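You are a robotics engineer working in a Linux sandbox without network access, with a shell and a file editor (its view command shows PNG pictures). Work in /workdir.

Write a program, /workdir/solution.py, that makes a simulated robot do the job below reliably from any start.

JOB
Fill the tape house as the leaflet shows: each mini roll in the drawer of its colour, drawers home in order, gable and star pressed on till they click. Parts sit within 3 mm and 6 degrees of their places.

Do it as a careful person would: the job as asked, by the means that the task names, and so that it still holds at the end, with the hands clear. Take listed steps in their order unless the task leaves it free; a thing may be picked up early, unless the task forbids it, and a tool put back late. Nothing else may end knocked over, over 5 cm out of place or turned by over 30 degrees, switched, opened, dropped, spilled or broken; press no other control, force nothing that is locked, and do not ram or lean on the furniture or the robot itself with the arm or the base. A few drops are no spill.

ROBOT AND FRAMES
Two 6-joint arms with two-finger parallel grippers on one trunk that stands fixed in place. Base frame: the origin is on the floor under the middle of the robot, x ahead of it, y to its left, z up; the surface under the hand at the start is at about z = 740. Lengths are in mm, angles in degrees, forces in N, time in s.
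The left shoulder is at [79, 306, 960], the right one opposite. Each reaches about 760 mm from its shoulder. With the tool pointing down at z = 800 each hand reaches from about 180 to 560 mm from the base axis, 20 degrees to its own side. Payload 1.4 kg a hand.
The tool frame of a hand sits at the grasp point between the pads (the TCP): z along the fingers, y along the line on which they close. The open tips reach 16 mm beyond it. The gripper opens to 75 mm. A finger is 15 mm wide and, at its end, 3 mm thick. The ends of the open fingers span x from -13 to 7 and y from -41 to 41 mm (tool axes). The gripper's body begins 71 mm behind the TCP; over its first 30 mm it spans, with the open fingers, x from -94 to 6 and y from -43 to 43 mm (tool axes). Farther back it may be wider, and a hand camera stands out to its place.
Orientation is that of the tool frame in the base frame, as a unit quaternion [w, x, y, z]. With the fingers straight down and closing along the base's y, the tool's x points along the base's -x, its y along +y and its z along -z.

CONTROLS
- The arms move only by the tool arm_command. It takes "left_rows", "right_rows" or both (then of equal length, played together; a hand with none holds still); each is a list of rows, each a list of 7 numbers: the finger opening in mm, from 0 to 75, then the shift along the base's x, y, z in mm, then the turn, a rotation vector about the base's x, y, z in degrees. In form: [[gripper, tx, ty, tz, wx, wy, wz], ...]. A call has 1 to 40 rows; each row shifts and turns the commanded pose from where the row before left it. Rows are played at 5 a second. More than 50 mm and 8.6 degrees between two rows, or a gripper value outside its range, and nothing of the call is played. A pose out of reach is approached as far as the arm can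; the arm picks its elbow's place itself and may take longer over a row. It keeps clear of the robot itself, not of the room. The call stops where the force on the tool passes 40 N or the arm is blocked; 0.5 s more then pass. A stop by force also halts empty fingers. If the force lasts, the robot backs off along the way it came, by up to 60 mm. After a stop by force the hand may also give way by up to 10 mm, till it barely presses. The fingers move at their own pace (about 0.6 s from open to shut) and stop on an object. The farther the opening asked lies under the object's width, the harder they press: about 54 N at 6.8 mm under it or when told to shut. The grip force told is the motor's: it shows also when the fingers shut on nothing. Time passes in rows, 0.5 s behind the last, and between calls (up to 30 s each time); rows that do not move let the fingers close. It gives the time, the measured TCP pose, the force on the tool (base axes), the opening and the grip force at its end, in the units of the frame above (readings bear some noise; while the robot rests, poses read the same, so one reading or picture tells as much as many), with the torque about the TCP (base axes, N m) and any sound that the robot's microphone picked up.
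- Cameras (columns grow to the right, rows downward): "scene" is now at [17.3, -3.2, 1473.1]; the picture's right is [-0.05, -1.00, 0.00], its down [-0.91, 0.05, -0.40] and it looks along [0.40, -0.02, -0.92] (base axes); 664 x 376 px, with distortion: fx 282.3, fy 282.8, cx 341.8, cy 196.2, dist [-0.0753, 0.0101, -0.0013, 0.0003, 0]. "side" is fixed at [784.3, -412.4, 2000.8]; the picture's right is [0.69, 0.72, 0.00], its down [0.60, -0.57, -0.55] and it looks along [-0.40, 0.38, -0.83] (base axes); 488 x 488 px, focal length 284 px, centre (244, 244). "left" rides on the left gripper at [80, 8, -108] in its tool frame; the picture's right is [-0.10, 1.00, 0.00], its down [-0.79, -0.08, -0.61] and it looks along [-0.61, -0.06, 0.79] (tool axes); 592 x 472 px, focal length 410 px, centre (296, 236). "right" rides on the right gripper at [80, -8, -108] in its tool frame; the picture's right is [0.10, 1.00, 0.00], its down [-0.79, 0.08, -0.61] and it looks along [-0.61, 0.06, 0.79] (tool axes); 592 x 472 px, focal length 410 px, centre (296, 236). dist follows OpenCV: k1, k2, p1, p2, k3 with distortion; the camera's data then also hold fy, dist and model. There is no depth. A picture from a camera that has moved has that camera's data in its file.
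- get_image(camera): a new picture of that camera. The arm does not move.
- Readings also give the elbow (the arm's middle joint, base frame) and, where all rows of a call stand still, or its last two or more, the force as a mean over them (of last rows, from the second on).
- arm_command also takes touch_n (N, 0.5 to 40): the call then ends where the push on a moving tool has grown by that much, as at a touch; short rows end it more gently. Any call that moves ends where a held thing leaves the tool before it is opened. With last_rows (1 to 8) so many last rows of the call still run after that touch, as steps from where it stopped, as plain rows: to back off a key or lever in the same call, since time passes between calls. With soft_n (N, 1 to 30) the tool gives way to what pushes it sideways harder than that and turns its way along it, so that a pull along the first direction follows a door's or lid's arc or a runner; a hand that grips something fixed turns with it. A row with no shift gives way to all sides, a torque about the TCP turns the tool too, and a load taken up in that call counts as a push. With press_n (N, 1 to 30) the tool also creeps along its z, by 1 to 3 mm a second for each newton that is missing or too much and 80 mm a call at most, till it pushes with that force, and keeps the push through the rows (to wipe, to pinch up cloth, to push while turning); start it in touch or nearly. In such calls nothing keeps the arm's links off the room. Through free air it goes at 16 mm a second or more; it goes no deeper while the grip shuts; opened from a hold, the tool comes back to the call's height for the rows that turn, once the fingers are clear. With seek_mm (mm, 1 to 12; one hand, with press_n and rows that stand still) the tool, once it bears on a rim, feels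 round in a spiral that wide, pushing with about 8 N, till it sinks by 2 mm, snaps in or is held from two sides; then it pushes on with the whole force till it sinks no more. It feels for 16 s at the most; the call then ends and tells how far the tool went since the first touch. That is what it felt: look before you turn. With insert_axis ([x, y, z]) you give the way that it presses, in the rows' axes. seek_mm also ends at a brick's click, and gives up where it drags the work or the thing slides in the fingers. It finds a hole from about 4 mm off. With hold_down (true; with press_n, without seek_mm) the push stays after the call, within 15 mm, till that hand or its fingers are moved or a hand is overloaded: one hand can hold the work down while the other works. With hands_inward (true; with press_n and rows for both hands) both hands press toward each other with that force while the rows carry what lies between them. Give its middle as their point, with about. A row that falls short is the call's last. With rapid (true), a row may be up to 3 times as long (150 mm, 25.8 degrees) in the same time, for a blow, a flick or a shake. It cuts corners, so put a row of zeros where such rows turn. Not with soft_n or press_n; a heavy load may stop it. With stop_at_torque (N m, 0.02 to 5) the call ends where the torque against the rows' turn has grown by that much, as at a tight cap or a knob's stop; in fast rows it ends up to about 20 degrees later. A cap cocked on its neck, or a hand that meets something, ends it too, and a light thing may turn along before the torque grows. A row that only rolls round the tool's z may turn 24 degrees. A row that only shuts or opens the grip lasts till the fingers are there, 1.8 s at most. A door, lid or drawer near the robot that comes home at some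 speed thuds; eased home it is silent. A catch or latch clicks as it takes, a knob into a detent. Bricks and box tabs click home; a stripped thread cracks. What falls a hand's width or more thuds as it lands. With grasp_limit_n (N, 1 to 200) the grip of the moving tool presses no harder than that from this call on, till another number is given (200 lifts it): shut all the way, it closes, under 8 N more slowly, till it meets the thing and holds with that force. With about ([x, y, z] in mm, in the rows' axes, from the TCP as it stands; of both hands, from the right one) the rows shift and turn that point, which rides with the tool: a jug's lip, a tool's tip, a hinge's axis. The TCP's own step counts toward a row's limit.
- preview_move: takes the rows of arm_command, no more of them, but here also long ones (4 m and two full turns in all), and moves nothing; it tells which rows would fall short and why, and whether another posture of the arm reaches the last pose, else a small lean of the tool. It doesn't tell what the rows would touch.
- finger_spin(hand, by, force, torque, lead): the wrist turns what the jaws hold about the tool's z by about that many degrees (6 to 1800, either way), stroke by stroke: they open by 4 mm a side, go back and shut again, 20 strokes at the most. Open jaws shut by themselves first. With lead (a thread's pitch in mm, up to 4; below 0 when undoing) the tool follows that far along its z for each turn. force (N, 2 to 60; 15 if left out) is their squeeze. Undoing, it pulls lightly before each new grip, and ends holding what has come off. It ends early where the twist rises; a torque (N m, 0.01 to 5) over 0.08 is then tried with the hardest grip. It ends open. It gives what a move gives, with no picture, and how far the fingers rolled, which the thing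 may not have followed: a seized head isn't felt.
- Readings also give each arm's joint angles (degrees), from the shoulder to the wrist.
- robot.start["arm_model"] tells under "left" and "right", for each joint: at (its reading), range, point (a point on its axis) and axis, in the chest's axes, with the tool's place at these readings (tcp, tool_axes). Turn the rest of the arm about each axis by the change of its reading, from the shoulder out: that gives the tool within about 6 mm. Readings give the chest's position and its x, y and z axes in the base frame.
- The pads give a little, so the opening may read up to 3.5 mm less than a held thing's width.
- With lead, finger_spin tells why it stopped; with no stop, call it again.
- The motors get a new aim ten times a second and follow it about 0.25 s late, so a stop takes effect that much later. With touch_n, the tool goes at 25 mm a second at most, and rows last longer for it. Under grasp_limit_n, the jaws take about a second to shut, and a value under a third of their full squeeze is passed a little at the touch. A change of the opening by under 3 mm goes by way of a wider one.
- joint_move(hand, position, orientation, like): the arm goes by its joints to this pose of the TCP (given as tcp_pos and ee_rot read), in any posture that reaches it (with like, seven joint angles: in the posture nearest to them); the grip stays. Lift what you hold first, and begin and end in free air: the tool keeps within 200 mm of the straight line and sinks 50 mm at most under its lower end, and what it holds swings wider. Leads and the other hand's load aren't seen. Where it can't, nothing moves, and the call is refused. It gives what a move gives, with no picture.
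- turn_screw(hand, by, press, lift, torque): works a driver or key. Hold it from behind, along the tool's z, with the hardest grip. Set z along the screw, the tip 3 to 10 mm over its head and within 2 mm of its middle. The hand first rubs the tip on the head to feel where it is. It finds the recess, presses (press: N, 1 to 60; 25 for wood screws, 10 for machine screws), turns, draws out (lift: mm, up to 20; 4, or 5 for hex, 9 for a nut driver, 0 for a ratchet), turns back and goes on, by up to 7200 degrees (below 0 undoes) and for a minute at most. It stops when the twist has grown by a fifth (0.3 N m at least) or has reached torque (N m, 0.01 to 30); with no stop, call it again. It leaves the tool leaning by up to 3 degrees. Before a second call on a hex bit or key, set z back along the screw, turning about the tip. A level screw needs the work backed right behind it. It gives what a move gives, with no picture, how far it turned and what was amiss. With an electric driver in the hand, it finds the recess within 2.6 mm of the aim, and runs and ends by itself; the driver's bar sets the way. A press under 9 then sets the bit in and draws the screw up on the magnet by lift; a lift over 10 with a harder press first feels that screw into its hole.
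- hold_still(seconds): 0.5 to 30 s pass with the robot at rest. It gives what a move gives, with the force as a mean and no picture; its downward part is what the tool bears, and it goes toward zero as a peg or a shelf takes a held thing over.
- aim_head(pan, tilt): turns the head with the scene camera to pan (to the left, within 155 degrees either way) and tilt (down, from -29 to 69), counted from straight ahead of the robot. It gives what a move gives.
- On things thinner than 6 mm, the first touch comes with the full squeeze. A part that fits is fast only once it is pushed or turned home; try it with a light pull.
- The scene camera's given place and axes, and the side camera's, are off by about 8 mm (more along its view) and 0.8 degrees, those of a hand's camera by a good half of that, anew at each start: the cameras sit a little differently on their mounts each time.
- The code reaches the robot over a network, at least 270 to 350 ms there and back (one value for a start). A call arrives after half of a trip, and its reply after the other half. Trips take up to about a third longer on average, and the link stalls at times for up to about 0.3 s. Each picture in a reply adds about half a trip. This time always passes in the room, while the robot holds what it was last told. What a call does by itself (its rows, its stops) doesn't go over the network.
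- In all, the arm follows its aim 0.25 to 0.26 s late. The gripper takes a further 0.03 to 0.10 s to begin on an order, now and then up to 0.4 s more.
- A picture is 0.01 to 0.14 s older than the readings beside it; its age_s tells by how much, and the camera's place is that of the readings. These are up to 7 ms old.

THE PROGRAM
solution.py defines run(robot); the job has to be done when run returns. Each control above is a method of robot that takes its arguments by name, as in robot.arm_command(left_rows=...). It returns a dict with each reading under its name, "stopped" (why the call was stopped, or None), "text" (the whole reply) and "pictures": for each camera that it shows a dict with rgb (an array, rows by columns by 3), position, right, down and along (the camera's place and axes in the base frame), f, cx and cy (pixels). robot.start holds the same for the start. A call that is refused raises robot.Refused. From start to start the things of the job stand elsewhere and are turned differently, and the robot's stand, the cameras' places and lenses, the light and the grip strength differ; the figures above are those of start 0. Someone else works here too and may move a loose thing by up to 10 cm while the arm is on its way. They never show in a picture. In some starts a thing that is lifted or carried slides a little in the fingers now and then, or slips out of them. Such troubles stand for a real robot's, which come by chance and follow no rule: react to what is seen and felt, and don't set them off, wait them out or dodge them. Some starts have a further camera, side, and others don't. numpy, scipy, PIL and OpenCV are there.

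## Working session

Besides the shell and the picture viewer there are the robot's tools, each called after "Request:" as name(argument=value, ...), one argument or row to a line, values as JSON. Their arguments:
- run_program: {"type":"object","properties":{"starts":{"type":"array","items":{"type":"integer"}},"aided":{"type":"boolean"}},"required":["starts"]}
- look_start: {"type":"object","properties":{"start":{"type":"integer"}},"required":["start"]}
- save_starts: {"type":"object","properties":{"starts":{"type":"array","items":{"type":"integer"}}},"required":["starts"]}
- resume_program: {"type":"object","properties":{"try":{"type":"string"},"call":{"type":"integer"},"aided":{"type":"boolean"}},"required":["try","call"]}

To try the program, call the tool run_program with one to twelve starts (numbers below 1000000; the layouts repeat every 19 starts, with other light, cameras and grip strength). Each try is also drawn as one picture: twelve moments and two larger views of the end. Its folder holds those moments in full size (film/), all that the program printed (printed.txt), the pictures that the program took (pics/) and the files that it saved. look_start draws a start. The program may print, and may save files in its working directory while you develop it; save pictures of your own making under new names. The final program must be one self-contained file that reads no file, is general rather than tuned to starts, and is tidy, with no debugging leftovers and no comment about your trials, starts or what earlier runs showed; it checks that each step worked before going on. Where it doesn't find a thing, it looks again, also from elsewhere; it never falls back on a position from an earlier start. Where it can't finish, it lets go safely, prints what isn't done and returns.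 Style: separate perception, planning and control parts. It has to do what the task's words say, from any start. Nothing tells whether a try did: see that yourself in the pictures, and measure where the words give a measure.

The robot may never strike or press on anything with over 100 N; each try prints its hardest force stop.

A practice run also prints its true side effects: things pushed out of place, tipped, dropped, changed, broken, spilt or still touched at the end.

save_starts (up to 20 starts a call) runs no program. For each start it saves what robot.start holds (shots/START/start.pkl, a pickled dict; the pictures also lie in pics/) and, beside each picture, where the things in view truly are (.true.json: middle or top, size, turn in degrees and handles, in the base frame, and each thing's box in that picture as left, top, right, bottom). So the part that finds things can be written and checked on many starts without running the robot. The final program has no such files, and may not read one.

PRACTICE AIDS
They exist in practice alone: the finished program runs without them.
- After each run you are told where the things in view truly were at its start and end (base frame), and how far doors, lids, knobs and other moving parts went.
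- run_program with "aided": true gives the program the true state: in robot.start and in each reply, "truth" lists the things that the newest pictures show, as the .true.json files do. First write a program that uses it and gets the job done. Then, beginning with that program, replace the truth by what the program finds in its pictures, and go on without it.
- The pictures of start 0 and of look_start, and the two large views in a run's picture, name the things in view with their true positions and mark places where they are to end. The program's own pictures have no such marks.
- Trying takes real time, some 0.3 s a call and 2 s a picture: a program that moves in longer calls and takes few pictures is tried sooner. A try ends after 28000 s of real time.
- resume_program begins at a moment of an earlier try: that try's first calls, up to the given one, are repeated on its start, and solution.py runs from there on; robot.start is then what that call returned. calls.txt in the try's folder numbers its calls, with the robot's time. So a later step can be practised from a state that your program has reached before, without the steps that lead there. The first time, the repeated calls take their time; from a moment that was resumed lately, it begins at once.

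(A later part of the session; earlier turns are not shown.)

```bash
cd /workdir/runs; for s in 0 2; do echo "=== $s"; grep -n "" 020_start$s/notes.txt | sed -n '/mount/,$p' | cut -d: -f2- | grep -v "str err" | cut -c1-200 | head -90; done
```

```text
=== 0
[104 220] mount gable house
[104 220] carry_out white drawer Move(left c52 w48 tilt15 -> [325. 225.] yaw0 [])
[104 220] pick left white drawer Grasp(w48 tilt15)
[107 230]    see white drawer 0.74/1.00 m0
[109 232]    see white drawer 0.69/1.00 m0
[109 232] clasp left white drawer Grasp(w48 tilt15)
[112 237]    see white drawer 0.62/0.95 m0 [ 0.3 -0.   0.1 -0.  -0.2 -0. ]
[112 237] set_down left
[114 241]    see white drawer 0.66/0.96 m0 [ 0.7 -0.1 -2.8 -0.2 -3.4 -0.1]
[115 243] release left 68.0
[118 247]    see white drawer 0.73/1.00 m0
[118 247] slide gable's rest Move(left c41 w0 tilt38 -> [605. 197.] yaw31 [])
[120 253]    see gable's rest 0.54/0.53 m0
[121 255]    nudge [-2.  -1.6 -2.1] -> [ 1.4 -1.9 -0.7] J [1, 2, 3, 4, 5, 6]
[122 255]    see gable's rest 0.62/0.49 m0
[123 257]    nudge [ 0.7 -4.  -1. ] -> [ 0.3 -0.5 -0.1] J [1, 2, 3, 4, 5, 6]
[124 257]    see gable's rest 0.63/0.49 m0
[128 269] find gable's rest
[156 329] !! the gable's rest cannot be found
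[156 329] find gable's rest
[185 390] mount gable house
[185 390] carry_out orange roll Move(left c40 w35 tilt15 -> [475. 350.] yaw0 [])
[185 390] pick left orange roll Grasp(w35 tilt15)
[188 399]    see orange roll 0.54/1.00 m0
[190 402]    see orange roll 0.64/1.00 m0
[190 402] clasp left orange roll Grasp(w35 tilt15)
[193 406]    see orange roll 0.63/0.92 m0 [-0.6 -0.   0.1  0.   0.4 -0. ]
[193 406] set_down left
[195 409]    see orange roll 0.63/0.92 m0 [-0.7 -0.   0.2  0.   0.5 -0. ]
[196 412] release left 55.0
[199 414]    see orange roll 0.60/1.00 m0
[199 414] slide gable's rest Move(left c45 w16 tilt48 -> [550. 296.] yaw-177 [])
[201 420]    see gable's rest None m0
[203 423]    see gable's rest 0.70/0.47 m0
[203 423] clasp left gable's rest Grasp(w16 tilt48)
[205 429] release left 36.0
[208 432]    see gable's rest 0.73/0.39 m0
[208 432] slide gable's rest Move(left c27 w16 tilt0 -> [557. 324.] yaw-177 [])
[210 441]    see gable's rest 0.77/0.66 m0
[212 444]    see gable's rest 0.77/0.55 m0
[212 444] clasp left gable's rest Grasp(w16 tilt0)
[214 448] release left 36.0
[217 452]    see gable's rest 0.85/0.64 m0
[217 452] pick left gable Grasp(w16 tilt30) 22.0
[219 455]    see gable 0.75/0.56 m0 [ 0.  -0.   0.1  0.1  0.   0.1]
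[221 459]    see gable 0.72/0.66 m0 [ 0.  -0.   0.1  0.1  0.   0.1]
[221 459] clasp left gable Grasp(w16 tilt30)
[224 462]    see gable 0.78/0.55 m0 [ 0.  -0.4 -0.3 -0.2  0.   0. ]
[224 462] run
[228 474]    see house 0.63/0.71 m0 gable 0.66/0.82 m0 [-0.  -0.5 -0.7  0.1 -0.   0.1]
[231 478]    see house 0.60/0.71 m0 gable 0.66/0.87 m0 [-0.  -0.6 -0.7  0.2 -0.   0.1]
[232 481]    nudge [-0.9  1.9  0.1] -> [-0.7  0.7  0.1] J [1, 2, 3, 4, 5, 6]
[234 481]    see house 0.60/0.71 m0 gable 0.68/0.85 m0 [-0.  -0.7 -0.8  0.2 -0.   0.1]
[235 484]    nudge [-0.8  0.6  0.4] -> [-2.2  1.7 -1. ] J [1, 2, 3, 4, 5, 6]
[237 484]    see house 0.60/0.71 m0 gable 0.68/0.87 m0 [-0.1 -0.7 -0.8  0.2 -0.   0. ]
[238 487]    nudge [-2.4  1.5 -0.9] -> [-1.4  0.4 -0.7] J [1, 2, 3, 4, 5, 6]
[240 487]    see house 0.60/0.72 m0 gable 0.68/0.86 m0 [-0.1 -0.7 -0.8  0.2 -0.   0. ]
[241 490]    nudge [-1.3  0.3 -0.4] -> [ 0.1  0.7 -1. ] J [1, 2, 3, 4, 5, 6]
[243 490]    see house 0.60/0.73 m0 gable 0.69/0.86 m0 [-0.1 -0.7 -0.8  0.2 -0.   0.1]
[246 493]    see house 0.60/0.68 m0 gable 0.67/0.87 m0 [-0.1 -0.3 -0.6  0.4  0.1  0.1]
[246 493]    fit [ 0.5  1.2  9.3  0.2 -0.2  0. ]
[247 498]    press 5.0 F [-0.2  0.2  2.5] 
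[249 498]    see house 0.62/0.71 m0 gable 0.67/0.87 m0 [-0.1 -0.3 -0.6  0.7  0.1  0.1]
[249 498]    fit [ 0.7  1.1  9.5  0.2 -0.6  0.1]
[252 501]    see house 0.62/0.74 m0 gable 0.66/0.86 m0 [-0.2 -0.5 -0.7  0.8  0.2  0. ]
[253 504]    nudge [ 0.4  1.4 -3.3] -> [-2.6  2.  -1.2] J [1, 2, 3, 4, 5, 6]
[255 504]    see house 0.62/0.74 m0 gable 0.64/0.86 m0 [-0.2 -0.6 -0.8  0.8  0.2 -0. ]
[256 507]    nudge [-2.8  1.9 -1.6] -> [-1.6  1.2  0.6] J [1, 2, 3, 4, 5, 6]
[258 507]    see house 0.62/0.74 m0 gable 0.69/0.84 m0 [-0.2 -0.6 -0.8  0.8  0.2 -0. ]
[259 510]    nudge [-1.4  1.   1. ] -> [0.1 0.5 0.8] J [1, 2, 3, 4, 5, 6]
[261 510]    see house 0.62/0.74 m0 gable 0.66/0.86 m0 [-0.2 -0.6 -0.8  0.8  0.2 -0. ]
[262 513]    nudge [0.7 0.6 1. ] -> [-0.1  0.8  1.1] J [1, 2, 3, 4, 5, 6]
[264 513]    see house 0.62/0.74 m0 gable 0.68/0.85 m0 [-0.3 -0.6 -0.8  0.8  0.2 -0. ]
[265 516]    nudge [0.1 0.6 1.3] -> [0.1 0.5 1.3] J [1, 2, 3, 4, 5, 6]
[267 516]    see house 0.63/0.74 m0 gable 0.66/0.85 m0 [-0.3 -0.7 -0.8  0.8  0.2 -0.1]
[270 520]    see house 0.65/0.71 m0 gable 0.68/0.86 m0 [-0.3  0.4 -0.4  1.3  0.3 -0.1]
[270 520]    fit [ 0.5  0.9  9.3  0.3 -0.3  0.2]
[271 525]    press 5.0 F [-4.6  3.   1.2] 
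[273 525]    see house 0.63/0.74 m0 gable 0.67/0.86 m0 [-0.4  0.2 -0.4  1.5  0.3 -0.1]
[273 525]    fit [ 0.5  1.   9.5  0.3 -0.5  0.2]
[276 528]    see house 0.66/0.73 m0 gable 0.66/0.87 m0 [-0.4  0.  -0.5  1.5  0.3 -0.1]
[277 531]    nudge [-0.8  0.9 -3.4] -> [-2.7  1.   0.6] J [1, 2, 3, 4, 5, 6]
[279 531]    see house 0.64/0.75 m0 gable 0.66/0.85 m0 [-0.4 -0.  -0.6  1.5  0.3 -0.2]
[280 534]    nudge [-2.8  1.2  0. ] -> [-2.9  1.3 -0. ] J [1, 2, 3, 4, 5, 6]
[282 534]    see house 0.64/0.75 m0 gable 0.67/0.85 m0 [-0.5 -0.  -0.6  1.5  0.4 -0.2]
[283 537]    nudge [-2.6  1.2  0.1] -> [-1.8  0.7  1.2] J [1, 2, 3, 4, 5, 6]
[285 537]    see house 0.64/0.76 m0 gable 0.67/0.85 m0 [-0.5 -0.  -0.6  1.5  0.4 -0.2]
[286 540]    nudge [-1.6  0.6  1. ] -> [-1.   0.3  1.4] J [1, 2, 3, 4, 5, 6]
[288 540]    see house 0.63/0.76 m0 gable 0.63/0.86 m0 [-0.5 -0.1 -0.6  1.6  0.4 -0.2]
[289 543]    nudge [-0.4  0.6  1.5] -> [-0.7  0.5  1.5] J [1, 2, 3, 4, 5, 6]
=== 2
[134 264] mount gable house
[134 264] carry_out white drawer Move(left c48 w48 tilt15 -> [375. 325.] yaw0 [])
[134 264] pick left white drawer Grasp(w48 tilt15)
[136 270]    see white drawer 0.68/1.00 m0
[138 273]    see white drawer 0.64/1.00 m0
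[138 273] clasp left white drawer Grasp(w48 tilt15)
[141 277]    see white drawer 0.59/0.95 m0 [ 0.2 -0.  -0.1  0.1 -0.1  0. ]
[141 277] set_down left
[143 280]    see white drawer 0.57/0.95 m0 [ 0.1 -0.1 -0.1  0.2 -0.1  0. ]
[144 283] release left 68.0
[147 286]    see white drawer 0.70/1.00 m0
[147 286] carry_out purple drawer Move(left c22 w48 tilt15 -> [550. 375.] yaw0 [])
[147 286] pick left purple drawer Grasp(w48 tilt15)
[149 290]    see purple drawer 0.72/1.00 m0
[151 293]    see purple drawer 0.65/1.00 m0
[151 293] clasp left purple drawer Grasp(w48 tilt15)
[154 297]    see purple drawer 0.61/0.95 m0 [ 0.1 -0.  -0.4  0.  -0.1  0.1]
[154 297] set_down left
[156 301]    see purple drawer 0.64/0.96 m0 [ 0.2 -0.1 -0.5 -0.  -0.2  0.1]
[157 303] release left 68.0
[160 306]    see purple drawer 0.72/1.00 m0
[160 306] slide gable's rest Move(left c36 w0 tilt38 -> [605. 187.] yaw25 [])
[162 311]    see gable's rest 0.59/0.59 m0
[163 313]    nudge [-1.3  1.3 -4.7] -> [-0.1  0.4 -1.1] J [1, 2, 3, 4, 5, 6]
[164 313]    see gable's rest 0.62/0.56 m0
[168 324] find gable's rest
[170 328] slide gable's rest Move(left c196 w0 tilt30 -> [565. 162.] yaw48 [])
[172 334]    see gable's rest 0.61/0.59 m0
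[173 336]    nudge [1.6 0.9 1.6] -> [-3.3 -0.2 -4. ] J [1, 2, 3, 4, 5, 6]
[174 336]    see gable's rest 0.60/0.65 m0
[175 338]    nudge [-3.6 -0.4 -3.9] -> [-1.9 -0.4 -2.8] J [1, 2, 3, 4, 5, 6]
[176 338]    see gable's rest 0.59/0.63 m0
[177 340]    nudge [-1.9 -0.7 -2.7] -> [ 0.2 -0.2 -1.7] J [1, 2, 3, 4, 5, 6]
[178 340]    see gable's rest 0.59/0.61 m0
[182 351] find gable's rest
[186 359] pick left gable Grasp(w16 tilt20) 22.0
[189 363] !! the gable does not show where it should
[189 363]    see gable None m2 [-0.1 -0.  -0.   0.1  0.1  0. ]
[189 363] find gable's rest
[191 368] mount gable house
[191 368] pick left gable Grasp(w16 tilt20) 22.0
[193 372]    see gable 0.31/0.60 m0 [-0.6  0.1  0.1  1.3 -0.4 -4.4]
[196 375] !! the gable does not show where it should
[196 375]    see gable None m2 [-0.6  0.1  0.1  1.3 -0.3 -4.3]
[196 375] find gable's rest
[198 379] mount gable house
[198 379] pick left gable Grasp(w16 tilt20) 22.0
[200 383]    see gable 0.67/0.60 m0 [-0.2  0.6  0.5  1.1  0.2 -0.4]
[202 386]    see gable 0.71/0.67 m0 [-0.2  0.9  0.1  1.1  0.1 -0.3]
[203 388]    nudge [ 1.6 -0.5 -1.4] -> [-1.7  1.2 -6.1] J [1, 2, 3, 4, 5, 6]
[204 388]    see gable 0.64/0.69 m0 [-0.1  0.9  0.1  1.1  0.1 -0.2]
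[204 388] clasp left gable Grasp(w16 tilt20)
[207 391]    see gable 0.76/0.64 m0 [-0.  -0.1 -0.5 -1.1 -0.1  0.2]
[207 391] run
[211 399]    see house 0.49/0.66 m0 gable 0.79/0.80 m0 [-0.  -0.5 -0.3 -1.1 -0.2  0.2]
[214 402]    see house 0.52/0.66 m0 gable 0.78/0.80 m0 [-0.  -0.7 -0.3 -1.1 -0.2  0.2]
[217 405]    see house 0.51/0.66 m0 gable 0.69/0.84 m0 [-0.  -1.1 -0.1 -1.2 -0.2  0.2]
[220 408]    see house 0.56/0.57 m0 gable 0.75/0.85 m0 [-0.1 -1.4  0.2 -1.2 -0.2  0.2]
[220 408]    fit [ 0.4 -1.   9.4 -0.1 -0.2 -0. ]
[221 413]    press 5.0 F [-5.7  2.5  1.2] 
[223 413]    see house 0.56/0.57 m0 gable 0.73/0.82 m0 [-0.1 -1.6  0.1 -1.7 -0.1  0.2]
[223 413]    fit [ 0.4 -0.9  9.7 -0.1  0.5  0.1]
[226 416]    see house 0.60/0.62 m0 gable 0.69/0.86 m0 [-0.1 -1.5  0.  -1.7 -0.1  0.2]
[227 419]    nudge [-0.2  0.9 -3.1] -> [-0.5  1.7 -1.1] J [1, 2, 3, 4, 5, 6]
[229 419]    see house 0.58/0.67 m0 gable 0.62/0.85 m0 [-0.1 -1.4 -0.  -1.8 -0.   0.2]
[230 422]    nudge [-0.9  1.7 -1.2] -> [-0.8  1.2 -1. ] J [1, 2, 3, 4, 5, 6]
[232 422]    see house 0.60/0.67 m0 gable 0.68/0.85 m0 [-0.1 -1.3 -0.1 -1.8 -0.   0.2]
[233 424]    nudge [-0.7  1.4 -0.9] -> [ 3.  -1.4 -0.2] J [1, 2, 3, 4, 5, 6]
[235 424]    see house 0.61/0.67 m0 gable 0.70/0.85 m0 [-0.1 -1.3 -0.1 -1.8 -0.   0.2]
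[236 427]    nudge [ 3.4 -1.4  0.1] -> [ 0.4  0.2 -0.1] J [1, 2, 3, 4, 5, 6]
[238 427]    see house 0.61/0.67 m0 gable 0.70/0.84 m0 [-0.1 -1.3 -0.1 -1.8  0.   0.2]
[241 431]    see house 0.63/0.49 m0 gable 0.82/0.75 m0 [-0.1 -1.9  0.1 -2.   0.   0.1]
[241 431]    fit [-0.7  0.4  0.6 -0.   0.3  0.2]
[242 436]    press 5.0 F [-4.1  1.  -3.4] 
[244 436]    see house 0.63/0.49 m0 gable 0.82/0.75 m0 [-0.1 -1.7  0.  -2.1  0.   0.2]
[244 436]    fit [-0.8  0.3  0.6 -0.1  0.4  0.3]
[245 440]    press 10.0 F [-0.8 -0.3  0.9] 
[247 440]    see house 0.63/0.49 m0 gable 0.82/0.75 m0 [-0.2 -1.9  0.1 -2.2  0.   0.2]
[247 440]    fit [-0.9  0.3  0.6 -0.1  0.4  0.3]
[248 444]    press 15.0 F [-7.1  2.2 -0.7] 
[250 444]    see house 0.65/0.49 m0 gable 0.83/0.75 m0 [-0.2 -1.8  0.  -2.2  0.   0.2]
[250 444]    fit [-1.   0.3  0.6 -0.1  0.4  0.4]
[251 449]    press 20.0 F [-6.6  3.4 -2.4] 
[253 449]    see house 0.64/0.49 m0 gable 0.81/0.75 m0 [-0.3 -1.9  0.1 -2.3  0.1  0.2]
[253 449]    fit [-1.   0.3  0.6 -0.1  0.5  0.4]
[254 454]    press 28.0 F [-3.3  0.4  0.2] 
[256 454]    see house 0.66/0.50 m0 gable 0.80/0.75 m0 [-0.3 -1.6 -0.  -2.3  0.2  0.2]
[256 454]    fit [-1.1  0.3  0.6 -0.1  0.4  0.1]
[260 457]    see house 0.43/0.51 m0 gable 0.80/0.74 m0 [-0.3 -1.7 -0.1 -2.3  0.2  0.2]
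[264 461] !! the house does not show where it should
```

```bash
cd /workdir/dev; cat m2.py | head -30; cat sh1.py | head -50; python3 - <<'E'
import pickle
def logs(run):
    f=open(run+'/log.pkl','rb');L=[]
    while True:
        try: L.append(pickle.load(f))
        except EOFError: return L
L=logs('../runs/020_start2')
for n in (239,242):
    print(n,L[n][0],L[n][2]['text'][:900]);print([k for k in L[n][2]])
import re,glob
from collections import Counter
C=Counter()
for r in glob.glob('../runs/0[12]*_start*'):
    try: L=logs(r)
    except: continue
    for n,l in enumerate(L):
        t=l[2].get('text','')
        for line in t.split('\n'):
            if re.search('sound|click|thud|heard|micro',line): C[re.sub(r'[\d.]+','N',line)[:150]]+=1
print(C.most_common(20))
E
```

```text
from lib import *
np.set_printoptions(precision=3,suppress=True,linewidth=200)
def logs(run):
    f=open(run+'/log.pkl','rb');L=[]
    while True:
        try:L.append(pickle.load(f))
        except EOFError:return L
if __name__=='__main__':
  X=[];Y=[]
  for run in('018_start18','018_start14','018_start0'):
    L=logs('../runs/'+run)
    for h in('left','right'):
        C=Chain(1 if h=='left' else -1,[0,0,960.]);d=L[0][2];T=pose(d[h+'_tcp_pos'],quat(d[h+'_ee_rot']));prev=None
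        for name,kw,d in L[1:]:
            if h+'_rows' not in kw: continue
            for r in kw[h+'_rows']: T=pose(T[:3,3]+r[1:4],Rotation.from_rotvec(r[4:],degrees=True).as_matrix()@T[:3,:3])
            if d['stopped'] or 'out of reach' in d['text']: break
            q=C.sharpen(np.delete(d[h+'_joint angles'],2),d[h+'_tcp_pos']);fr=C.frames(q)
            J=step_map(pose(-fr[-1][:3,3]))@C.twists(fr)
            tau=np.degrees(J[:3].T)@np.array(d[h+'_ft_force'])/1000+J[3:].T@np.array(d[h+'_wrist_torque'])
            e=C.solve(T)-q
            if prev is not None and np.abs(q-prev[2]).max()<8: X.append(e-prev[0]);Y.append(tau-prev[1])
            prev=e,tau,q
  X,Y=np.array(X),np.array(Y);print(len(X))
  for j in range(6):
    k=X[:,j]@Y[:,j]/(X[:,j]@X[:,j]);print(j+1,'Nm/deg %.3f Nm/rad %.1f resid %.3f sd %.3f'%(k,np.degrees(k),(Y[:,j]-k*X[:,j]).std(),X[:,j].std()))
  for run in('008_start13',):
    for n,(name,kw,d) in enumerate(logs('../runs/'+run)):
        if 'press_n' in kw: print(n,{k:v for k,v in kw.items() if 'rows' not in k});print(d['text']);print(d.keys());break
# show pictures at calls with model overlay: sh1.py run n1 n2 ... [-n] (-n: use current solution.py)
from replay import *
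import lib
run=sys.argv[1];ns=[int(a) for a in sys.argv[2:] if a.isdigit()];ims=[];sc=float(os.environ.get('SC',1.3));crop=eval(os.environ.get('CROP','None'))
def setup(G):
    ob=G['World'].observe
    def observe(s,arm,pic,wanted=()):
        v=ob(s,arm,pic,wanted)
        if G['R'].n in ns:
            ims.append(lib.draw(pic,[(t.shape,v.guess(t)) for t in s.things],sc,crop,screens=v.hands()))
            print(G['R'].n,[(G['NOUNS'][t.shape],t.colour,round(t.sighting.support,2) if t.sighting else None,t.missed) for t in s.things if v.coverage(t)>3])
        return v
    G['World'].observe=observe
G=replay(run,max(ns)+1,src='/workdir/solution.py' if '-n' in sys.argv else None,setup=setup,quiet=True)
lib.tile(ims,min(len(ims),int(os.environ.get('COLS',2))))
239 arm_command t: 431.1
left_tcp_pos: [472.6, 22.9, 878.3]
left_ee_rot: [0.145, 0.686, 0.7, -0.137]
left_ft_force: [2.6, -0.8, 2.6]
left_wrist_torque: [0.36, 0.33, -0.1]
left_gripper_width: 15.5
left_grip_force: 55.0
left_joint angles: [31.6, 47.2, 0.0, 60.8, 58.7, 71.0, -55.0]
left_elbow: [242.0, 187.5, 1136.2]
right_tcp_pos: [359.5, -31.6, 907.0]
right_ee_rot: [0.433, -0.244, 0.86, 0.11]
right_ft_force: [-0.9, -0.3, 1.3]
right_wrist_torque: [-0.04, 0.01, -0.04]
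right_gripper_width: 74.8
right_grip_force: 0.2
right_joint angles: [46.3, 1.8, 0.0, 134.7, -8.6, 102.9, 8.3]
right_elbow: [79.4, -279.3, 1223.3]
left joints allow a turn about the tool's z of: [60.0, -180.0]
chest position: [-0.1, -0.0, 959.9]
chest axes: [[1.0, 0.0, 0.0], [0.0, 1.0, 0.0], [0.0, 0.0, 1.0]]
head pan, tilt: [-1.9, 58.7]
heard: snap
['stopped', 'text', 't', 'left_tcp_pos', 'left_ee_rot', 'left_ft_force', 'left_wrist_torque', 'left_gripper_width', 'left_grip_force', 'left_joint angles', 'left_elbow', 'right_tcp_pos', 'right_ee_rot', 'right_ft_force', 'right_wrist_torque', 'right_gripper_width', 'right_grip_force', 'right_joint angles', 'right_elbow', "left joints allow a turn about the tool's z of", 'chest position', 'chest axes', 'head pan, tilt', 'heard', 'truth', 'pictures']
242 arm_command t: 435.6
left_tcp_pos: [473.8, 24.9, 878.8]
left_ee_rot: [0.146, 0.685, 0.701, -0.137]
left_ft_force: [-4.1, 1.0, -3.4]
left_wrist_torque: [0.1, 0.03, 0.06]
left_gripper_width: 15.5
left_grip_force: 54.9
left_joint angles: [31.3, 47.1, 0.0, 60.8, 58.7, 71.0, -55.1]
left_elbow: [244.7, 189.2, 1140.7]
right_tcp_pos: [359.4, -31.6, 906.8]
right_ee_rot: [0.433, -0.244, 0.86, 0.11]
right_ft_force: [-0.4, -1.1, 1.0]
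right_wrist_torque: [-0.03, 0.02, 0.04]
right_gripper_width: 74.8
right_grip_force: 0.0
right_joint angles: [46.3, 1.8, 0.0, 134.7, -8.6, 102.9, 8.3]
right_elbow: [79.4, -279.3, 1223.3]
left joints allow a turn about the tool's z of: [60.0, -180.0]
chest position: [-0.1, -0.0, 959.9]
chest axes: [[1.0, 0.0, 0.0], [0.0, 1.0, 0.0], [0.0, 0.0, 1.0]]
head pan, tilt: [-1.9, 58.7]
['stopped', 'text', 't', 'left_tcp_pos', 'left_ee_rot', 'left_ft_force', 'left_wrist_torque', 'left_gripper_width', 'left_grip_force', 'left_joint angles', 'left_elbow', 'right_tcp_pos', 'right_ee_rot', 'right_ft_force', 'right_wrist_torque', 'right_gripper_width', 'right_grip_force', 'right_joint angles', 'right_elbow', "left joints allow a turn about the tool's z of", 'chest position', 'chest axes', 'head pan, tilt', 'truth', 'pictures']
[('heard: snap', 2), ('heard: thud', 2)]
```

```bash
cd /workdir/dev; python3 - <<'E'
from m2 import logs
import glob
for r in sorted(glob.glob('../runs/0[12]*_start*')):
    try: L=logs(r)
    except: continue
    for n,l in enumerate(L):
        if 'heard' in l[2]: print(r,n,l[2]['heard'])
E
cd ../runs; tail -32 020_start0/notes.txt | grep -v '^ *File\|^    ' | cut -c1-200; sed -n '/\] slide gable/,$p' 020_start5/notes.txt | grep -v "str err" | grep -v '^ *File\|^    '| cut -c1-200 | head -70
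```

```text
../runs/015_start16 252 thud
../runs/019_start10 272 thud
../runs/020_start0 292 snap
../runs/020_start2 239 snap
[317 593] Traceback (most recent call last):
<run_path>.Trouble: the left arm stopped: stopped in row 23 (left hand): the arm was blocked; the commanded pose is now the measured one

[72 133] slide gable's rest Move(left c44 w0 tilt38 -> [607. 248.] yaw26 [])
[74 139]    see gable's rest 0.58/0.50 m0
[75 142]    nudge [-2.2 -0.5 -0.5] -> [3.  0.6 1.7] J [1, 2, 3, 4, 5, 6]
[76 142]    see gable's rest 0.61/0.41 m0
[77 144]    nudge [3.2 0.4 1.6] -> [-4.4 -0.5 -5. ] J [1, 2, 3, 4, 5, 6]
[78 144]    see gable's rest 0.62/0.54 m0
[80 146]    see gable's rest 0.54/0.47 m0
[84 158] find gable's rest
[86 162] slide gable's rest Move(left c33 w0 tilt30 -> [607. 249.] yaw23 [])
[88 167]    see gable's rest 0.59/0.53 m0
[89 169]    nudge [ 1.2 -2.2  0.4] -> [-1.2 -1.  -0.9] J [1, 2, 3, 4, 5, 6]
[90 169]    see gable's rest 0.57/0.56 m0
[91 171]    nudge [-1.  -1.2 -0.4] -> [-1.  -0.  -0.2] J [1, 2, 3, 4, 5, 6]
[92 171]    see gable's rest 0.59/0.57 m0
[96 179] find gable's rest
[124 238] !! the gable's rest cannot be found
[124 238] find gable's rest
[152 298] !! the gable's rest cannot be found
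[152 298] find gable's rest
[160 313] mount gable house
[160 313] carry_out yellow drawer Move(left c49 w48 tilt0 -> [300. 375.] yaw-60 [])
[160 313] pick left yellow drawer Grasp(w48 tilt0)
[163 322]    see yellow drawer 0.70/1.00 m0
[165 325]    see yellow drawer 0.65/1.00 m0
[165 325] clasp left yellow drawer Grasp(w48 tilt0)
[168 329]    see yellow drawer 0.67/0.95 m0 [ 0.3  0.  -0.3  0.   0.1  0. ]
[168 329] set_down left
[170 337]    see yellow drawer 0.65/0.95 m0 [ 0.4  0.1 -0.   0.1  0.1  0.1]
[171 340] release left 68.0
[174 343]    see yellow drawer 0.67/1.00 m0
[174 343] slide gable's rest Move(left c181 w0 tilt30 -> [566. 219.] yaw-130 [])
[176 350]    see gable's rest 0.65/0.49 m0
[177 352]    nudge [ 0.3 -0.8 -2. ] -> [-0.9 -0.6 -6.9] J [1, 2, 3, 4, 5, 6]
[178 352]    see gable's rest 0.67/0.53 m0
[180 355]    see gable's rest 0.63/0.52 m0
[181 357]    nudge [-2.1  0.4 -1.6] -> [-0.7  0.  -0.5] J [1, 2, 3, 4, 5, 6]
[182 357]    see gable's rest 0.67/0.46 m0
[186 368] find gable's rest
[188 373] carry_out purple drawer Move(left c131 w48 tilt30 -> [ 350. -200.] yaw-30 [])
[188 373] pick left purple drawer Grasp(w48 tilt30)
[190 379]    see purple drawer 0.64/1.00 m0
[192 381]    see purple drawer 0.60/1.00 m0
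[192 381] clasp left purple drawer Grasp(w48 tilt30)
[195 386]    see purple drawer 0.56/0.95 m0 [ 0.1 -0.   0.2  0.   0.3 -0. ]
[195 386] set_down left
[197 395]    see purple drawer 0.62/0.93 m0 [ 1.  -0.1 -5.1 -0.  -2.8  0.1]
[198 398] release left 68.0
[201 402]    see purple drawer 0.65/1.00 m0
[201 402] slide gable's rest Move(left c60 w16 tilt20 -> [535. 337.] yaw-157 [])
[203 409]    see gable's rest None m1
[205 412]    see gable's rest None m2
[207 416]    see gable's rest None m3
[207 416] clasp left gable's rest Grasp(w16 tilt20)
[209 420] !! the fingers did not close on the gable's rest as they should
[209 420] Traceback (most recent call last):
<run_path>.Trouble: the fingers did not close on the gable's rest as they should
```

```bash
cd /workdir/dev; ls ../runs/020_start5/pics | head -5; SC=0.8 COLS=3 python3 sh1.py ../runs/020_start5 80 84 92 96 98 100 2>&1 | cut -c1-250
```

```text
000_left.json
000_left.png
000_right.json
000_right.png
000_scene.json
80 [("gable's rest", None, np.float64(0.54), 0), ('gable', None, np.float64(0.56), 0), ('leaflet', None, None, 0)]
84 [("gable's rest", None, None, 5), ('gable', None, None, 0), ('leaflet', None, None, 0)]
92 [("gable's rest", None, np.float64(0.59), 0), ('gable', None, np.float64(0.68), 0), ('leaflet', None, None, np.int64(0))]
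96 [("gable's rest", None, None, 5), ('gable', None, None, 0), ('leaflet', None, None, np.int64(0))]
98 [('drawer', 'yellow', np.float64(0.82), 0), ('house', None, np.float64(0.54), 0), ("gable's rest", None, None, 5), ('gable', None, None, 0), ('roll', 'green', np.float64(0.87), 0), ('leaflet', None, None, np.int64(0)), ("star's block", None, np.fl
100 [('drawer', 'yellow', np.float64(0.78), 0), ('house', None, None, 0), ("gable's rest", None, None, 5), ('gable', None, None, 0), ('roll', 'green', np.float64(0.84), 0), ('drawer', 'purple', np.float64(0.74), 0), ('leaflet', None, np.float64(0.83)
```

View /workdir/v/a.png

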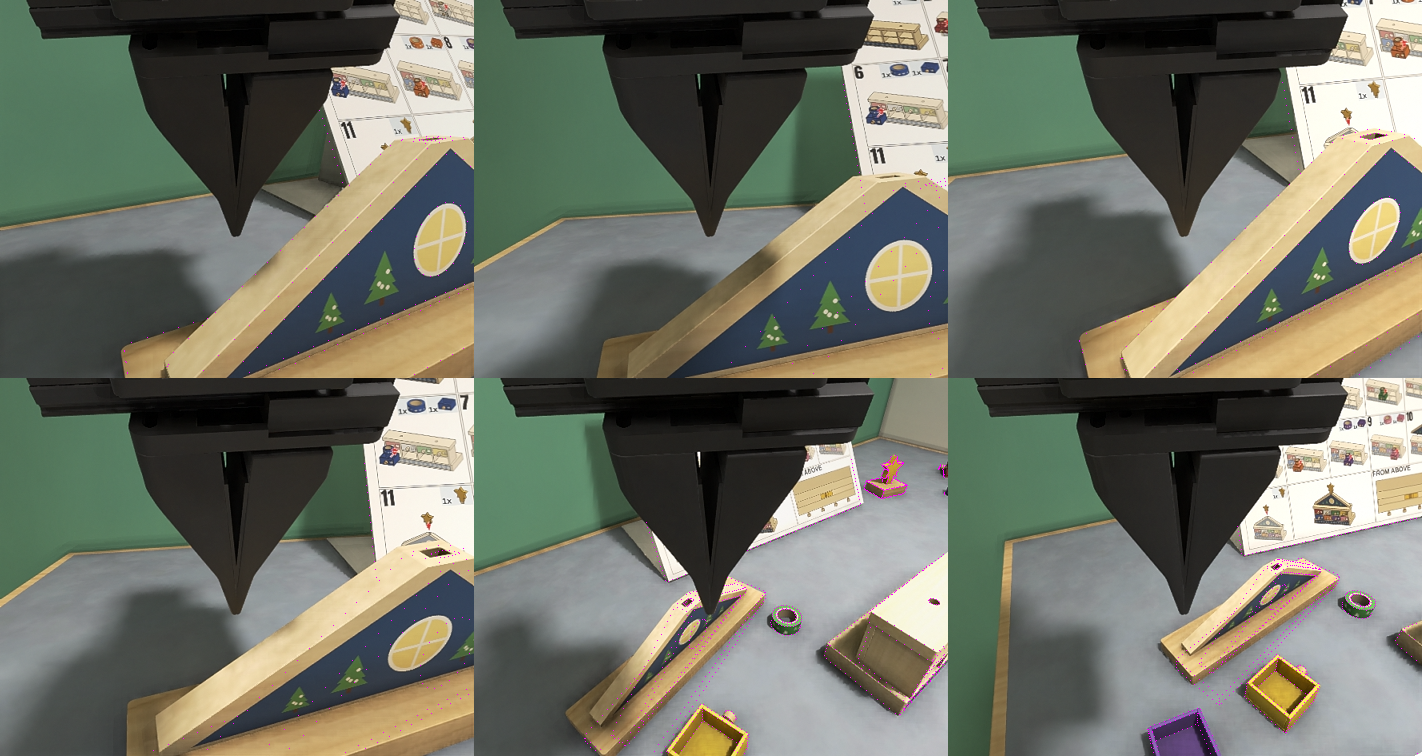

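```bash
cd /workdir/dev; cat src/40_vision*; cat replay.py
```

```text
# =============================================================================
# Perception: edges in a hand camera's picture, matched with the shapes
# =============================================================================

def edge_grain(slope_x, slope_y):
    """How clearly edges run in which direction, as vectors at twice their normals' angle."""
    xx, yy, xy = (np.einsum("ijk,ijk->ij", a, b)
                  for a, b in ((slope_x, slope_x), (slope_y, slope_y), (slope_x, slope_y)))
    strength = xx + yy + CLEAR_EDGE ** 2
    return np.dstack([(xx - yy) / strength, 2 * xy / strength])


def blurred(image, width):
    return cv2.GaussianBlur(image, (0, 0), width)


def doubled(normals):
    return np.c_[normals[:, 0] ** 2 - normals[:, 1] ** 2, 2 * normals[:, 0] * normals[:, 1]]


def slopes(image):
    return cv2.Scharr(image, -1, 1, 0, scale=1 / 32), cv2.Scharr(image, -1, 0, 1, scale=1 / 32)


CLEAR_EDGE = 0.03
EDGE_NOISE = 1.2
TONE_MIX = np.array([[0.4, 0.45, 0.15], [1.0, -1.0, 0.0], [-0.5, -0.5, 1.0]], np.float32)


def camera_of(data):
    return pose(data["position"], np.array([data["right"], data["down"], data["along"]]).T)


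class Picture:
    """A hand camera's picture. Poses given to it are in the camera's frame."""

    def __init__(self, data):
        self.rgb = np.ascontiguousarray(data["rgb"])
        self.focal = data["f"]
        self.centre = np.array([data["cx"], data["cy"]]) - 0.5
        self.size = np.array(self.rgb.shape[1::-1])
        self.tone = cv2.transform(cv2.log(blurred(self.rgb.astype(np.float32), 0.7) + 20), TONE_MIX)
        self.slopes = slopes(self.tone)

    def grains(self):
        """The edge grain, blurred much and little."""
        grain = edge_grain(*self.slopes)
        return blurred(grain, 2.0), blurred(grain, 0.6)

    def pixels(self, points):
        return points[..., :2] / np.maximum(points[..., 2:], 1.0) * self.focal + self.centre

    def at(self, image, pixels):
        return cv2.remap(image, pixels[None].astype(np.float32), None, cv2.INTER_LINEAR)[0]

    def sees(self, points, screens):
        """Which points lie in the picture, behind none of the screens (shapes with poses)."""
        pixels = self.pixels(points)
        seen = (points[:, 2] > 20) & (pixels > 3).all(axis=1) & (pixels < self.size - 4).all(axis=1)
        for shape, place in screens:
            centre = carry(place, shape.solids.centre)
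            share = (points @ centre / (points ** 2).sum(axis=1)).clip(0, 1)
            near = seen & (np.linalg.norm(points * share[:, None] - centre, axis=1) < shape.solids.radius)
            if near.any():
                back = inverse(place)
                seen[near] = ~shape.solids.hides(carry(back, points[near]), back[:3, 3])
        return seen

    def lines(self, points, directions):
        """For edge points: their pixels, their normals, and how much of their length shows."""
        pixels = self.pixels(points)
        along = self.pixels(points + 0.1 * directions) - pixels
        length = np.linalg.norm(along, axis=1) + 1e-9
        return pixels, np.c_[-along[:, 1], along[:, 0]] / length[:, None], 10 * length * points[:, 2] / self.focal

    def edge_offsets(self, pixels, normals, reach):
        """The way along each normal to the likeliest edge, and that edge's clarity from 0 to 1."""
        steps = np.linspace(-reach - 1, reach + 1, 4 * math.ceil(reach) + 5)
        spots = (pixels[:, None] + steps[:, None] * normals[:, None]).astype(np.float32)
        slope_x, slope_y = (cv2.remap(s, spots, None, cv2.INTER_CUBIC) for s in self.slopes)
        nx, ny = normals.T[:, :, None, None].astype(np.float32)
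        across = np.sqrt(((slope_x * nx + slope_y * ny) ** 2).sum(axis=2))
        along = np.sqrt(((slope_y * nx - slope_x * ny) ** 2).sum(axis=2))[:, 1:-1]
        middle = across[:, 1:-1]
        peak = (middle >= across[:, :-2]) & (middle > across[:, 2:]) & (middle > 1.5 * along)
        clarity = peak * middle ** 2 / (middle ** 2 + (0.7 * CLEAR_EDGE) ** 2)
        rows = np.arange(len(pixels))
        best = (clarity * np.exp(-0.5 * (steps[1:-1] / (0.6 * reach)) ** 2)).argmax(axis=1)
        before, top, after = (across[rows, best + k] for k in range(3))
        refinement = ((after - before) / np.maximum(2 * top - before - after, 1e-9)).clip(-1, 1)
        return steps[best + 1] + refinement * (steps[1] - steps[0]) / 2, clarity[rows, best]

    def contrast(self, channel, high, low, hidden):
        """For each row of point pairs, how plainly a channel is higher at the one than at the other."""
        values, clear = [], True
        for points in (high, low):
            pixels = self.pixels(points).astype(np.float32)
            values.append(cv2.remap(channel, pixels, None, cv2.INTER_LINEAR))
            clear &= (cv2.remap(1 - hidden, pixels, None, cv2.INTER_NEAREST) > 0) & (points[..., 2] > 50)
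        return (clear * (((values[0] - values[1]) / 0.25).clip(0, 1) - 0.4)).sum(axis=1)

    def silhouettes(self, screens, grow):
        mask = np.zeros(self.rgb.shape[:2], np.uint8)
        for shape, place in screens:
            for corners in shape.bulk.corners:
                points = carry(place, corners)
                if (points[:, 2] > 5).all():
                    cv2.fillConvexPoly(mask, cv2.convexHull(self.pixels(points).astype(np.int32)), 1)
        return cv2.dilate(mask, np.ones((2 * grow + 1,) * 2, np.uint8))


class Sighting:
    """A shape fitted to a picture's edges, starting from a guess with a 6 x 6 spread.

    Support is the share of its edges that were found; balance is the same for its worst direction.
    """

    def __init__(self, picture, shape, guess, spread, screens):
        self.picture, self.shape, self.screens = picture, shape, screens
        self.guess = self.pose = guess
        self.spread = spread + 1e-6 * np.eye(6)
        self.information, self.pull = np.zeros((6, 6)), np.zeros(6)
        self.weights = np.zeros(0)
        self.support = self.evidence = self.balance = 0.0
        self.distance = np.linalg.norm(carry(guess, shape.solids.centre))
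        self.coarseness = max(1.0, 0.4 * picture.focal / self.distance)
        self.find_shown()
        if len(self.shown) >= 16:
            self.search()
            self.refine()

    def project(self, chosen):
        points = carry(self.pose, self.shape.points[chosen])
        return points, *self.picture.lines(points, self.shape.directions[chosen] @ self.pose[:3, :3].T)

    def find_shown(self):
        """Notes which edge points show, and what share they are of those that face the camera."""
        points, _, _, length = self.project(slice(None))
        facing = (length > 0.25) & ~self.shape.solids.hides(self.shape.points, inverse(self.pose)[:3, 3])
        self.shown = np.flatnonzero(facing)[self.picture.sees(points[facing], self.screens)]
        self.share = len(self.shown) / max(1, facing.sum())

    def rates(self, chosen, points, normals):
        """Pixels along each normal for a unit step of the shape in its own frame."""
        slope = np.c_[normals, -(normals * points[:, :2]).sum(axis=1) / points[:, 2]]
        slope = slope * self.picture.focal / points[:, 2:] @ self.pose[:3, :3]
        return np.c_[slope, np.radians(np.cross(self.shape.points[chosen], slope))]

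    def search(self):
        """Tries poses all over the spread, where that is wider than an edge's reach."""
        chosen = self.shown[::max(1, len(self.shown) // 90)]
        points, pixels, normals, _ = self.project(chosen)
        root = np.linalg.cholesky(self.spread)
        moves = np.stack([self.rates(chosen, points, np.tile(axis, (len(chosen), 1))) @ root for axis in np.eye(2)], 1)
        width = np.sqrt((moves ** 2).sum(axis=(1, 2)).mean())
        if width < 1.2:
            return
        dice = np.random.default_rng(0)
        tries = np.vstack([np.zeros(6), 1.3 * dice.normal(size=(int(min(4000, 150 + 40 * width ** 2)), 6))])
        moves, pixels, wanted = (np.float32(a) for a in (moves.reshape(-1, 6).T, pixels, doubled(normals).ravel()))
        coarse, fine = self.picture.grains
        for grain, scatter in ((coarse, 0.5), (coarse, 0.3), (fine, 0.2), (fine, 0.1), (fine, 0.0)):
            spots = pixels + (np.float32(tries) @ moves).reshape(len(tries), -1, 2)
            fits = cv2.remap(grain, spots, None, cv2.INTER_LINEAR).reshape(len(tries), -1) @ wanted / len(chosen)
            best = tries[np.argsort(0.002 * (tries ** 2).sum(axis=1) - fits)[:12]]
            tries = np.vstack([best, np.repeat(best, 20, axis=0) + scatter * dice.normal(size=(240, 6))])
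        self.pose = self.pose @ from_step(root @ best[0])

    def refine(self):
        stiffness = np.linalg.inv(self.spread)
        coarseness = self.coarseness
        for reach in (3.5, 3.0, 2.5, 2.0, 2.0):
            if reach in (3.5, 2.5):
                self.find_shown()
                if len(self.shown) < 16:
                    self.support = self.evidence = 0.0
                    return
            points, pixels, normals, _ = self.project(self.shown)
            offsets, clarity = self.picture.edge_offsets(pixels, normals, reach * coarseness)
            self.weights = clarity / (1 + (offsets / (0.5 * reach * coarseness)) ** 2) ** 2
            rates = self.rates(self.shown, points, normals) / coarseness
            self.information = rates.T @ (rates * self.weights[:, None])
            self.pull = rates.T @ (self.weights * offsets / coarseness)
            strayed = to_step(inverse(self.guess) @ self.pose)
            step = np.linalg.solve(self.information + stiffness, self.pull - stiffness @ strayed)
            self.pose = self.pose @ from_step(step)
            self.pull -= self.information @ step
        self.support, self.evidence = self.weights.mean(), self.weights.sum()
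        possible = rates[:, :2].T @ rates[:, :2] + 0.1 * np.eye(2)
        self.balance = np.linalg.eigvals(np.linalg.solve(possible, self.information[:2, :2])).real.min()

    def measurement(self, guess):
        """As a linear measurement of the step from a guess: its rates, its value and its noise."""
        values, vectors = np.linalg.eigh(self.information)
        roots, vectors = np.sqrt(values[values > 1e-3]), vectors[:, values > 1e-3].T
        rates = roots[:, None] * vectors
        value = rates @ to_step(inverse(guess) @ self.pose) + vectors @ self.pull / roots
        floor = np.repeat([0.15, 10.0 / self.shape.solids.radius], 3)
        return rates, value, EDGE_NOISE ** 2 * np.eye(len(roots)) + rates * floor ** 2 @ rates.T

    def knob_votes(self):
        """How well a drawer's knob shows on each of its four sides, from the present front on."""
        votes = np.zeros(4)
        knob = DRAWER.points[:, 0] < -25
        for k, place in enumerate(self.pose @ turn("z", 90.0 * np.arange(4))):
            points = carry(place, DRAWER.points[knob])
            pixels, normals, length = self.picture.lines(points, DRAWER.directions[knob] @ place[:3, :3].T)
            shown = self.picture.sees(points, [*self.screens, (DRAWER, place)]) & (length > 0.25)
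            if shown.sum() > 3:
                offsets, clarity = self.picture.edge_offsets(pixels[shown], normals[shown], 2 * self.coarseness)
                votes[k] = (clarity / (1 + (offsets / self.coarseness) ** 2) ** 2 - 0.25).sum()
        return votes

    def colour(self):
        """The middling colour of the shape's painted spots, if enough of them show."""
        points = carry(self.pose, self.shape.paint)
        points = points[self.picture.sees(points, [*self.screens, (self.shape, self.pose)])]
        if len(points) < 5:
            return None
        return np.median(np.log(self.picture.at(self.picture.rgb, self.picture.pixels(points)) + 8.0), axis=0)


class Finder:
    """Finds where a shape may stand, by the level outline that it has at one height."""

    def __init__(self, shape, level, symmetry, cell, yaw_step, least_score, most):
        self.shape, self.level, self.symmetry, self.cell = shape, level, symmetry, cell
        self.least_score, self.most = least_score, most
        self.yaws = np.arange(0.0, symmetry, yaw_step) if symmetry else np.zeros(1)
        flat = (np.abs(shape.points[:, 2] - level) < 0.5) & (np.abs(shape.directions[:, 2]) < 0.1)
        self.middle = shift(*(shape.points[flat].min(axis=0) + shape.points[flat].max(axis=0))[:2] / 2)
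        self.points, self.directions = carry(inverse(self.middle), shape.points[flat]), shape.directions[flat]
        self.reach = math.ceil(np.linalg.norm(self.points[:, :2], axis=1).max() / cell)

    def plan_view(self, picture, camera, hidden):
        """The edge grain as seen from above at the outline's height, and that view's corner."""
        corner = camera[:2, 3] + 0.35 * SIGHT * camera[:2, 2] / np.linalg.norm(camera[:2, 2]) - 0.7 * SIGHT
        size = (round(1.4 * SIGHT / self.cell),) * 2
        plane = inverse(camera)[:3] @ [[self.cell, 0, corner[0]], [0, self.cell, corner[1]],
                                       [0, 0, TABLE + self.level], [0, 0, 1]]
        lens = np.array([[picture.focal, 0, picture.centre[0]], [0, picture.focal, picture.centre[1]], [0, 0, 1]])
        tone = blurred(picture.tone, 0.35 * self.cell)
        tone, clear = (cv2.warpPerspective(image, lens @ plane, size, flags=cv2.INTER_LINEAR | cv2.WARP_INVERSE_MAP)
                       for image in (tone, 1 - hidden))
        columns, rows = np.arange(size[0]), np.arange(size[1])[:, None]
        depth = plane[2, 0] * columns + plane[2, 1] * rows + plane[2, 2]
        clear = cv2.erode(clear, np.ones((5, 5), np.uint8)) * ((depth > 60) & (depth < SIGHT))
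        return blurred(edge_grain(*(slope * clear[..., None] for slope in slopes(tone))), 0.9), corner

    def candidates(self, picture, camera, hidden):
        """Likely poses on the table, the best first."""
        grain, corner = self.plan_view(picture, camera, hidden)
        grain = cv2.copyMakeBorder(grain, *[self.reach] * 4, cv2.BORDER_CONSTANT).transpose(2, 0, 1).copy()
        height, width = np.subtract(grain.shape[1:], 2 * self.reach)
        scores = []
        for yaw in self.yaws:
            spin = turn("z", yaw)
            cells = np.rint(carry(spin, self.points)[:, :2] / self.cell).astype(int) + self.reach
            stencil = np.zeros((2, 2 * self.reach + 1, 2 * self.reach + 1), np.float32)
            np.add.at(stencil.transpose(2, 1, 0), tuple(cells.T), -doubled(carry(spin, self.directions)) / len(cells))
            scores.append(sum(cv2.matchTemplate(g, s, cv2.TM_CCORR) for g, s in zip(grain, stencil)))
        best = np.max(scores, axis=0)
        rows, columns = np.nonzero((best == cv2.dilate(best, np.ones((9, 9)))) & (best > self.least_score))
        found = []
        for k in np.argsort(-best[rows, columns]):
            spot = corner + self.cell * np.array([columns[k], rows[k]])
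            if (spot > TABLE_AREA[0]).all() and (spot < TABLE_AREA[1]).all():
                yaw = self.yaws[np.argmax([score[rows[k], columns[k]] for score in scores])]
                found.append(upright(*spot, TABLE, yaw) @ inverse(self.middle))
        return found[:self.most]

    def twins(self, place):
        """The poses that share an outline with this one."""
        turns = np.arange(0.0, 360.0, self.symmetry or 360)
        return place @ self.middle @ turn("z", turns) @ inverse(self.middle)


class HolderFinder(Finder):
    """From low down, the long edges of the gable's rest are easily confused, so places along the view are tried too."""

    def candidates(self, picture, camera, hidden):
        places = super().candidates(picture, camera, hidden)
        for best in places[:1]:
            away = (best - camera)[:2, 3] / gap(best, camera)
            places[1:1] = [shift(*way * away) @ best for way in (22, 44, 66, -22, -44)]
        return places


class LeafletFinder(Finder):
    """The leaflet's lower edge tells its heading, and its bright sides tell its place along that edge."""

    def candidates(self, picture, camera, hidden):
        places = [twin for place in super().candidates(picture, camera, hidden) for twin in self.twins(place)
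                  if abs(yaw_of(twin)) < 40 and twin[0, 3] > 550]
        if not places:
            return []
        places = np.concatenate([place @ shift(y=np.arange(-240.0, 240.0, 3.0)) for place in places])
        sides = self.shape.points[(self.shape.points[:, 2] > 0) & (self.shape.points[:, 2] < 200)]
        inner, outer = (carry(inverse(camera) @ places, sides * (1, scale, 1)) for scale in (0.98, 1.02))
        scores = picture.contrast(picture.tone[..., 0], inner, outer, hidden)
        return [places[scores.argmax()]] if scores.max() > 4 else []


def find_rim(picture, camera, hidden, side):
    """The table's wooden rim on the left (+1) or right (-1): how plain it is, its y at x = 0, and its slope."""
    offsets, slants = (values[:, None] for values in grid(np.arange(380.0, 950.0, 3.0), np.arange(-0.16, 0.17, 0.02)))
    x = np.arange(200.0, 850.0, 16.0)
    line = np.stack(np.broadcast_arrays(x, side * offsets + slants * (x - 500), TABLE), axis=-1)
    table, rim = (carry(inverse(camera), line + (0, side * beside, 0)) for beside in (-7.0, 6.0))
    scores = picture.contrast(picture.tone[..., 2], table, rim, hidden)
    inner = np.flatnonzero(scores >= min(scores.max(), max(4.0, 0.7 * scores.max())))
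    inner = inner[offsets[inner, 0] < offsets[inner, 0].min() + 20]
    best = inner[scores[inner].argmax()]
    return scores[best], side * offsets[best, 0] - 500 * slants[best, 0], slants[best, 0]


SIGHT = 600.0
FINDERS = {ROLL: Finder(ROLL, 15.0, 0, 2.0, 0, 0.4, 7), DRAWER: Finder(DRAWER, 26.0, 90, 2.0, 10.0, 0.3, 7),
           HOUSE: Finder(HOUSE, 93.3, 180, 4.0, 4.0, 0.12, 8),
           FULL_HOLDER: HolderFinder(FULL_HOLDER, 16.0, 180, 4.0, 4.0, 0.14, 3),
           FULL_BLOCK: Finder(FULL_BLOCK, 18.0, 180, 2.5, 10.0, 0.14, 4),
           HOLDER: Finder(HOLDER, 16.0, 180, 4.0, 4.0, 0.14, 3), BLOCK: Finder(BLOCK, 18.0, 180, 2.5, 10.0, 0.2, 4),
           LEAFLET: LeafletFinder(LEAFLET, 0.0, 180, 5.0, 3.0, 0.14, 4)}
# replay(run, hook): runs the run's own solution.py (or given source) against its log
import pickle,sys,time,glob,os,zlib
os.environ['OPENBLAS_NUM_THREADS']='1'
import numpy as np,cv2
class End(BaseException): pass
def entries(run):
    f=open(run+'/log.pkl','rb');E=[]
    while True:
        try: E.append(pickle.load(f))
        except Exception: return E
def pic_files(run): return sorted(glob.glob(run+'/pics/*.png'))
class Replay:
    class Refused(Exception): pass
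    def __init__(s,run,stop=None,quiet=False,strict=True):
        s.run=run;s.E=entries(run);s.start=s.E[0][2];s.n=0;s.t=0;s.stop=stop or len(s.E)-1;s.quiet=quiet;s.strict=strict;s.last=s.start
        s.files={};F=pic_files(run);k=len(F)-sum(len(e[2]['pictures']) for e in s.E[1:])
        for i,e in enumerate(s.E):
            for c in (e[2]['pictures'] if i else ()): s.files[i,c]=F[k];k+=1
    def note(s,*a):
        if not s.quiet: print('[%d %.0f]'%(s.n,s.t),*a)
    def reply(s,n):
        r=dict(s.E[n][2]);r['pictures']={c:dict(p,rgb=cv2.imread(s.files[n,c])[...,::-1]) for c,p in r['pictures'].items()};return r
    def __getattr__(s,name):
        if name.startswith('_'): raise AttributeError(name)
        def call(**kw):
            if s.n>=s.stop: raise End()
            s.n+=1
            if s.E[s.n][0]!=name: print('DIVERGED at',s.n,name,s.E[s.n][0]);raise End()
            r=s.reply(s.n);s.t=r.get('t',s.t);s.last=r;return r
        return call
def replay(run,stop=None,src=None,setup=None,quiet=False):
    G={'__name__':'sol'};src=src or run+'/solution.py';exec(compile(open(src).read(),src,'exec'),G)
    init=G['World'].__init__
    def wi(self,*a,**k): init(self,*a,**k);G['W']=self
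    G['World'].__init__=wi
    R=Replay(run,stop,quiet);G['R']=R
    if setup: setup(G)
    cwd=os.getcwd();os.makedirs('/tmp/rp',exist_ok=True);R.files={k:os.path.abspath(v) for k,v in R.files.items()};os.chdir('/tmp/rp')
    try: G['run'](R)
    except End: pass
    os.chdir(cwd);return G
```

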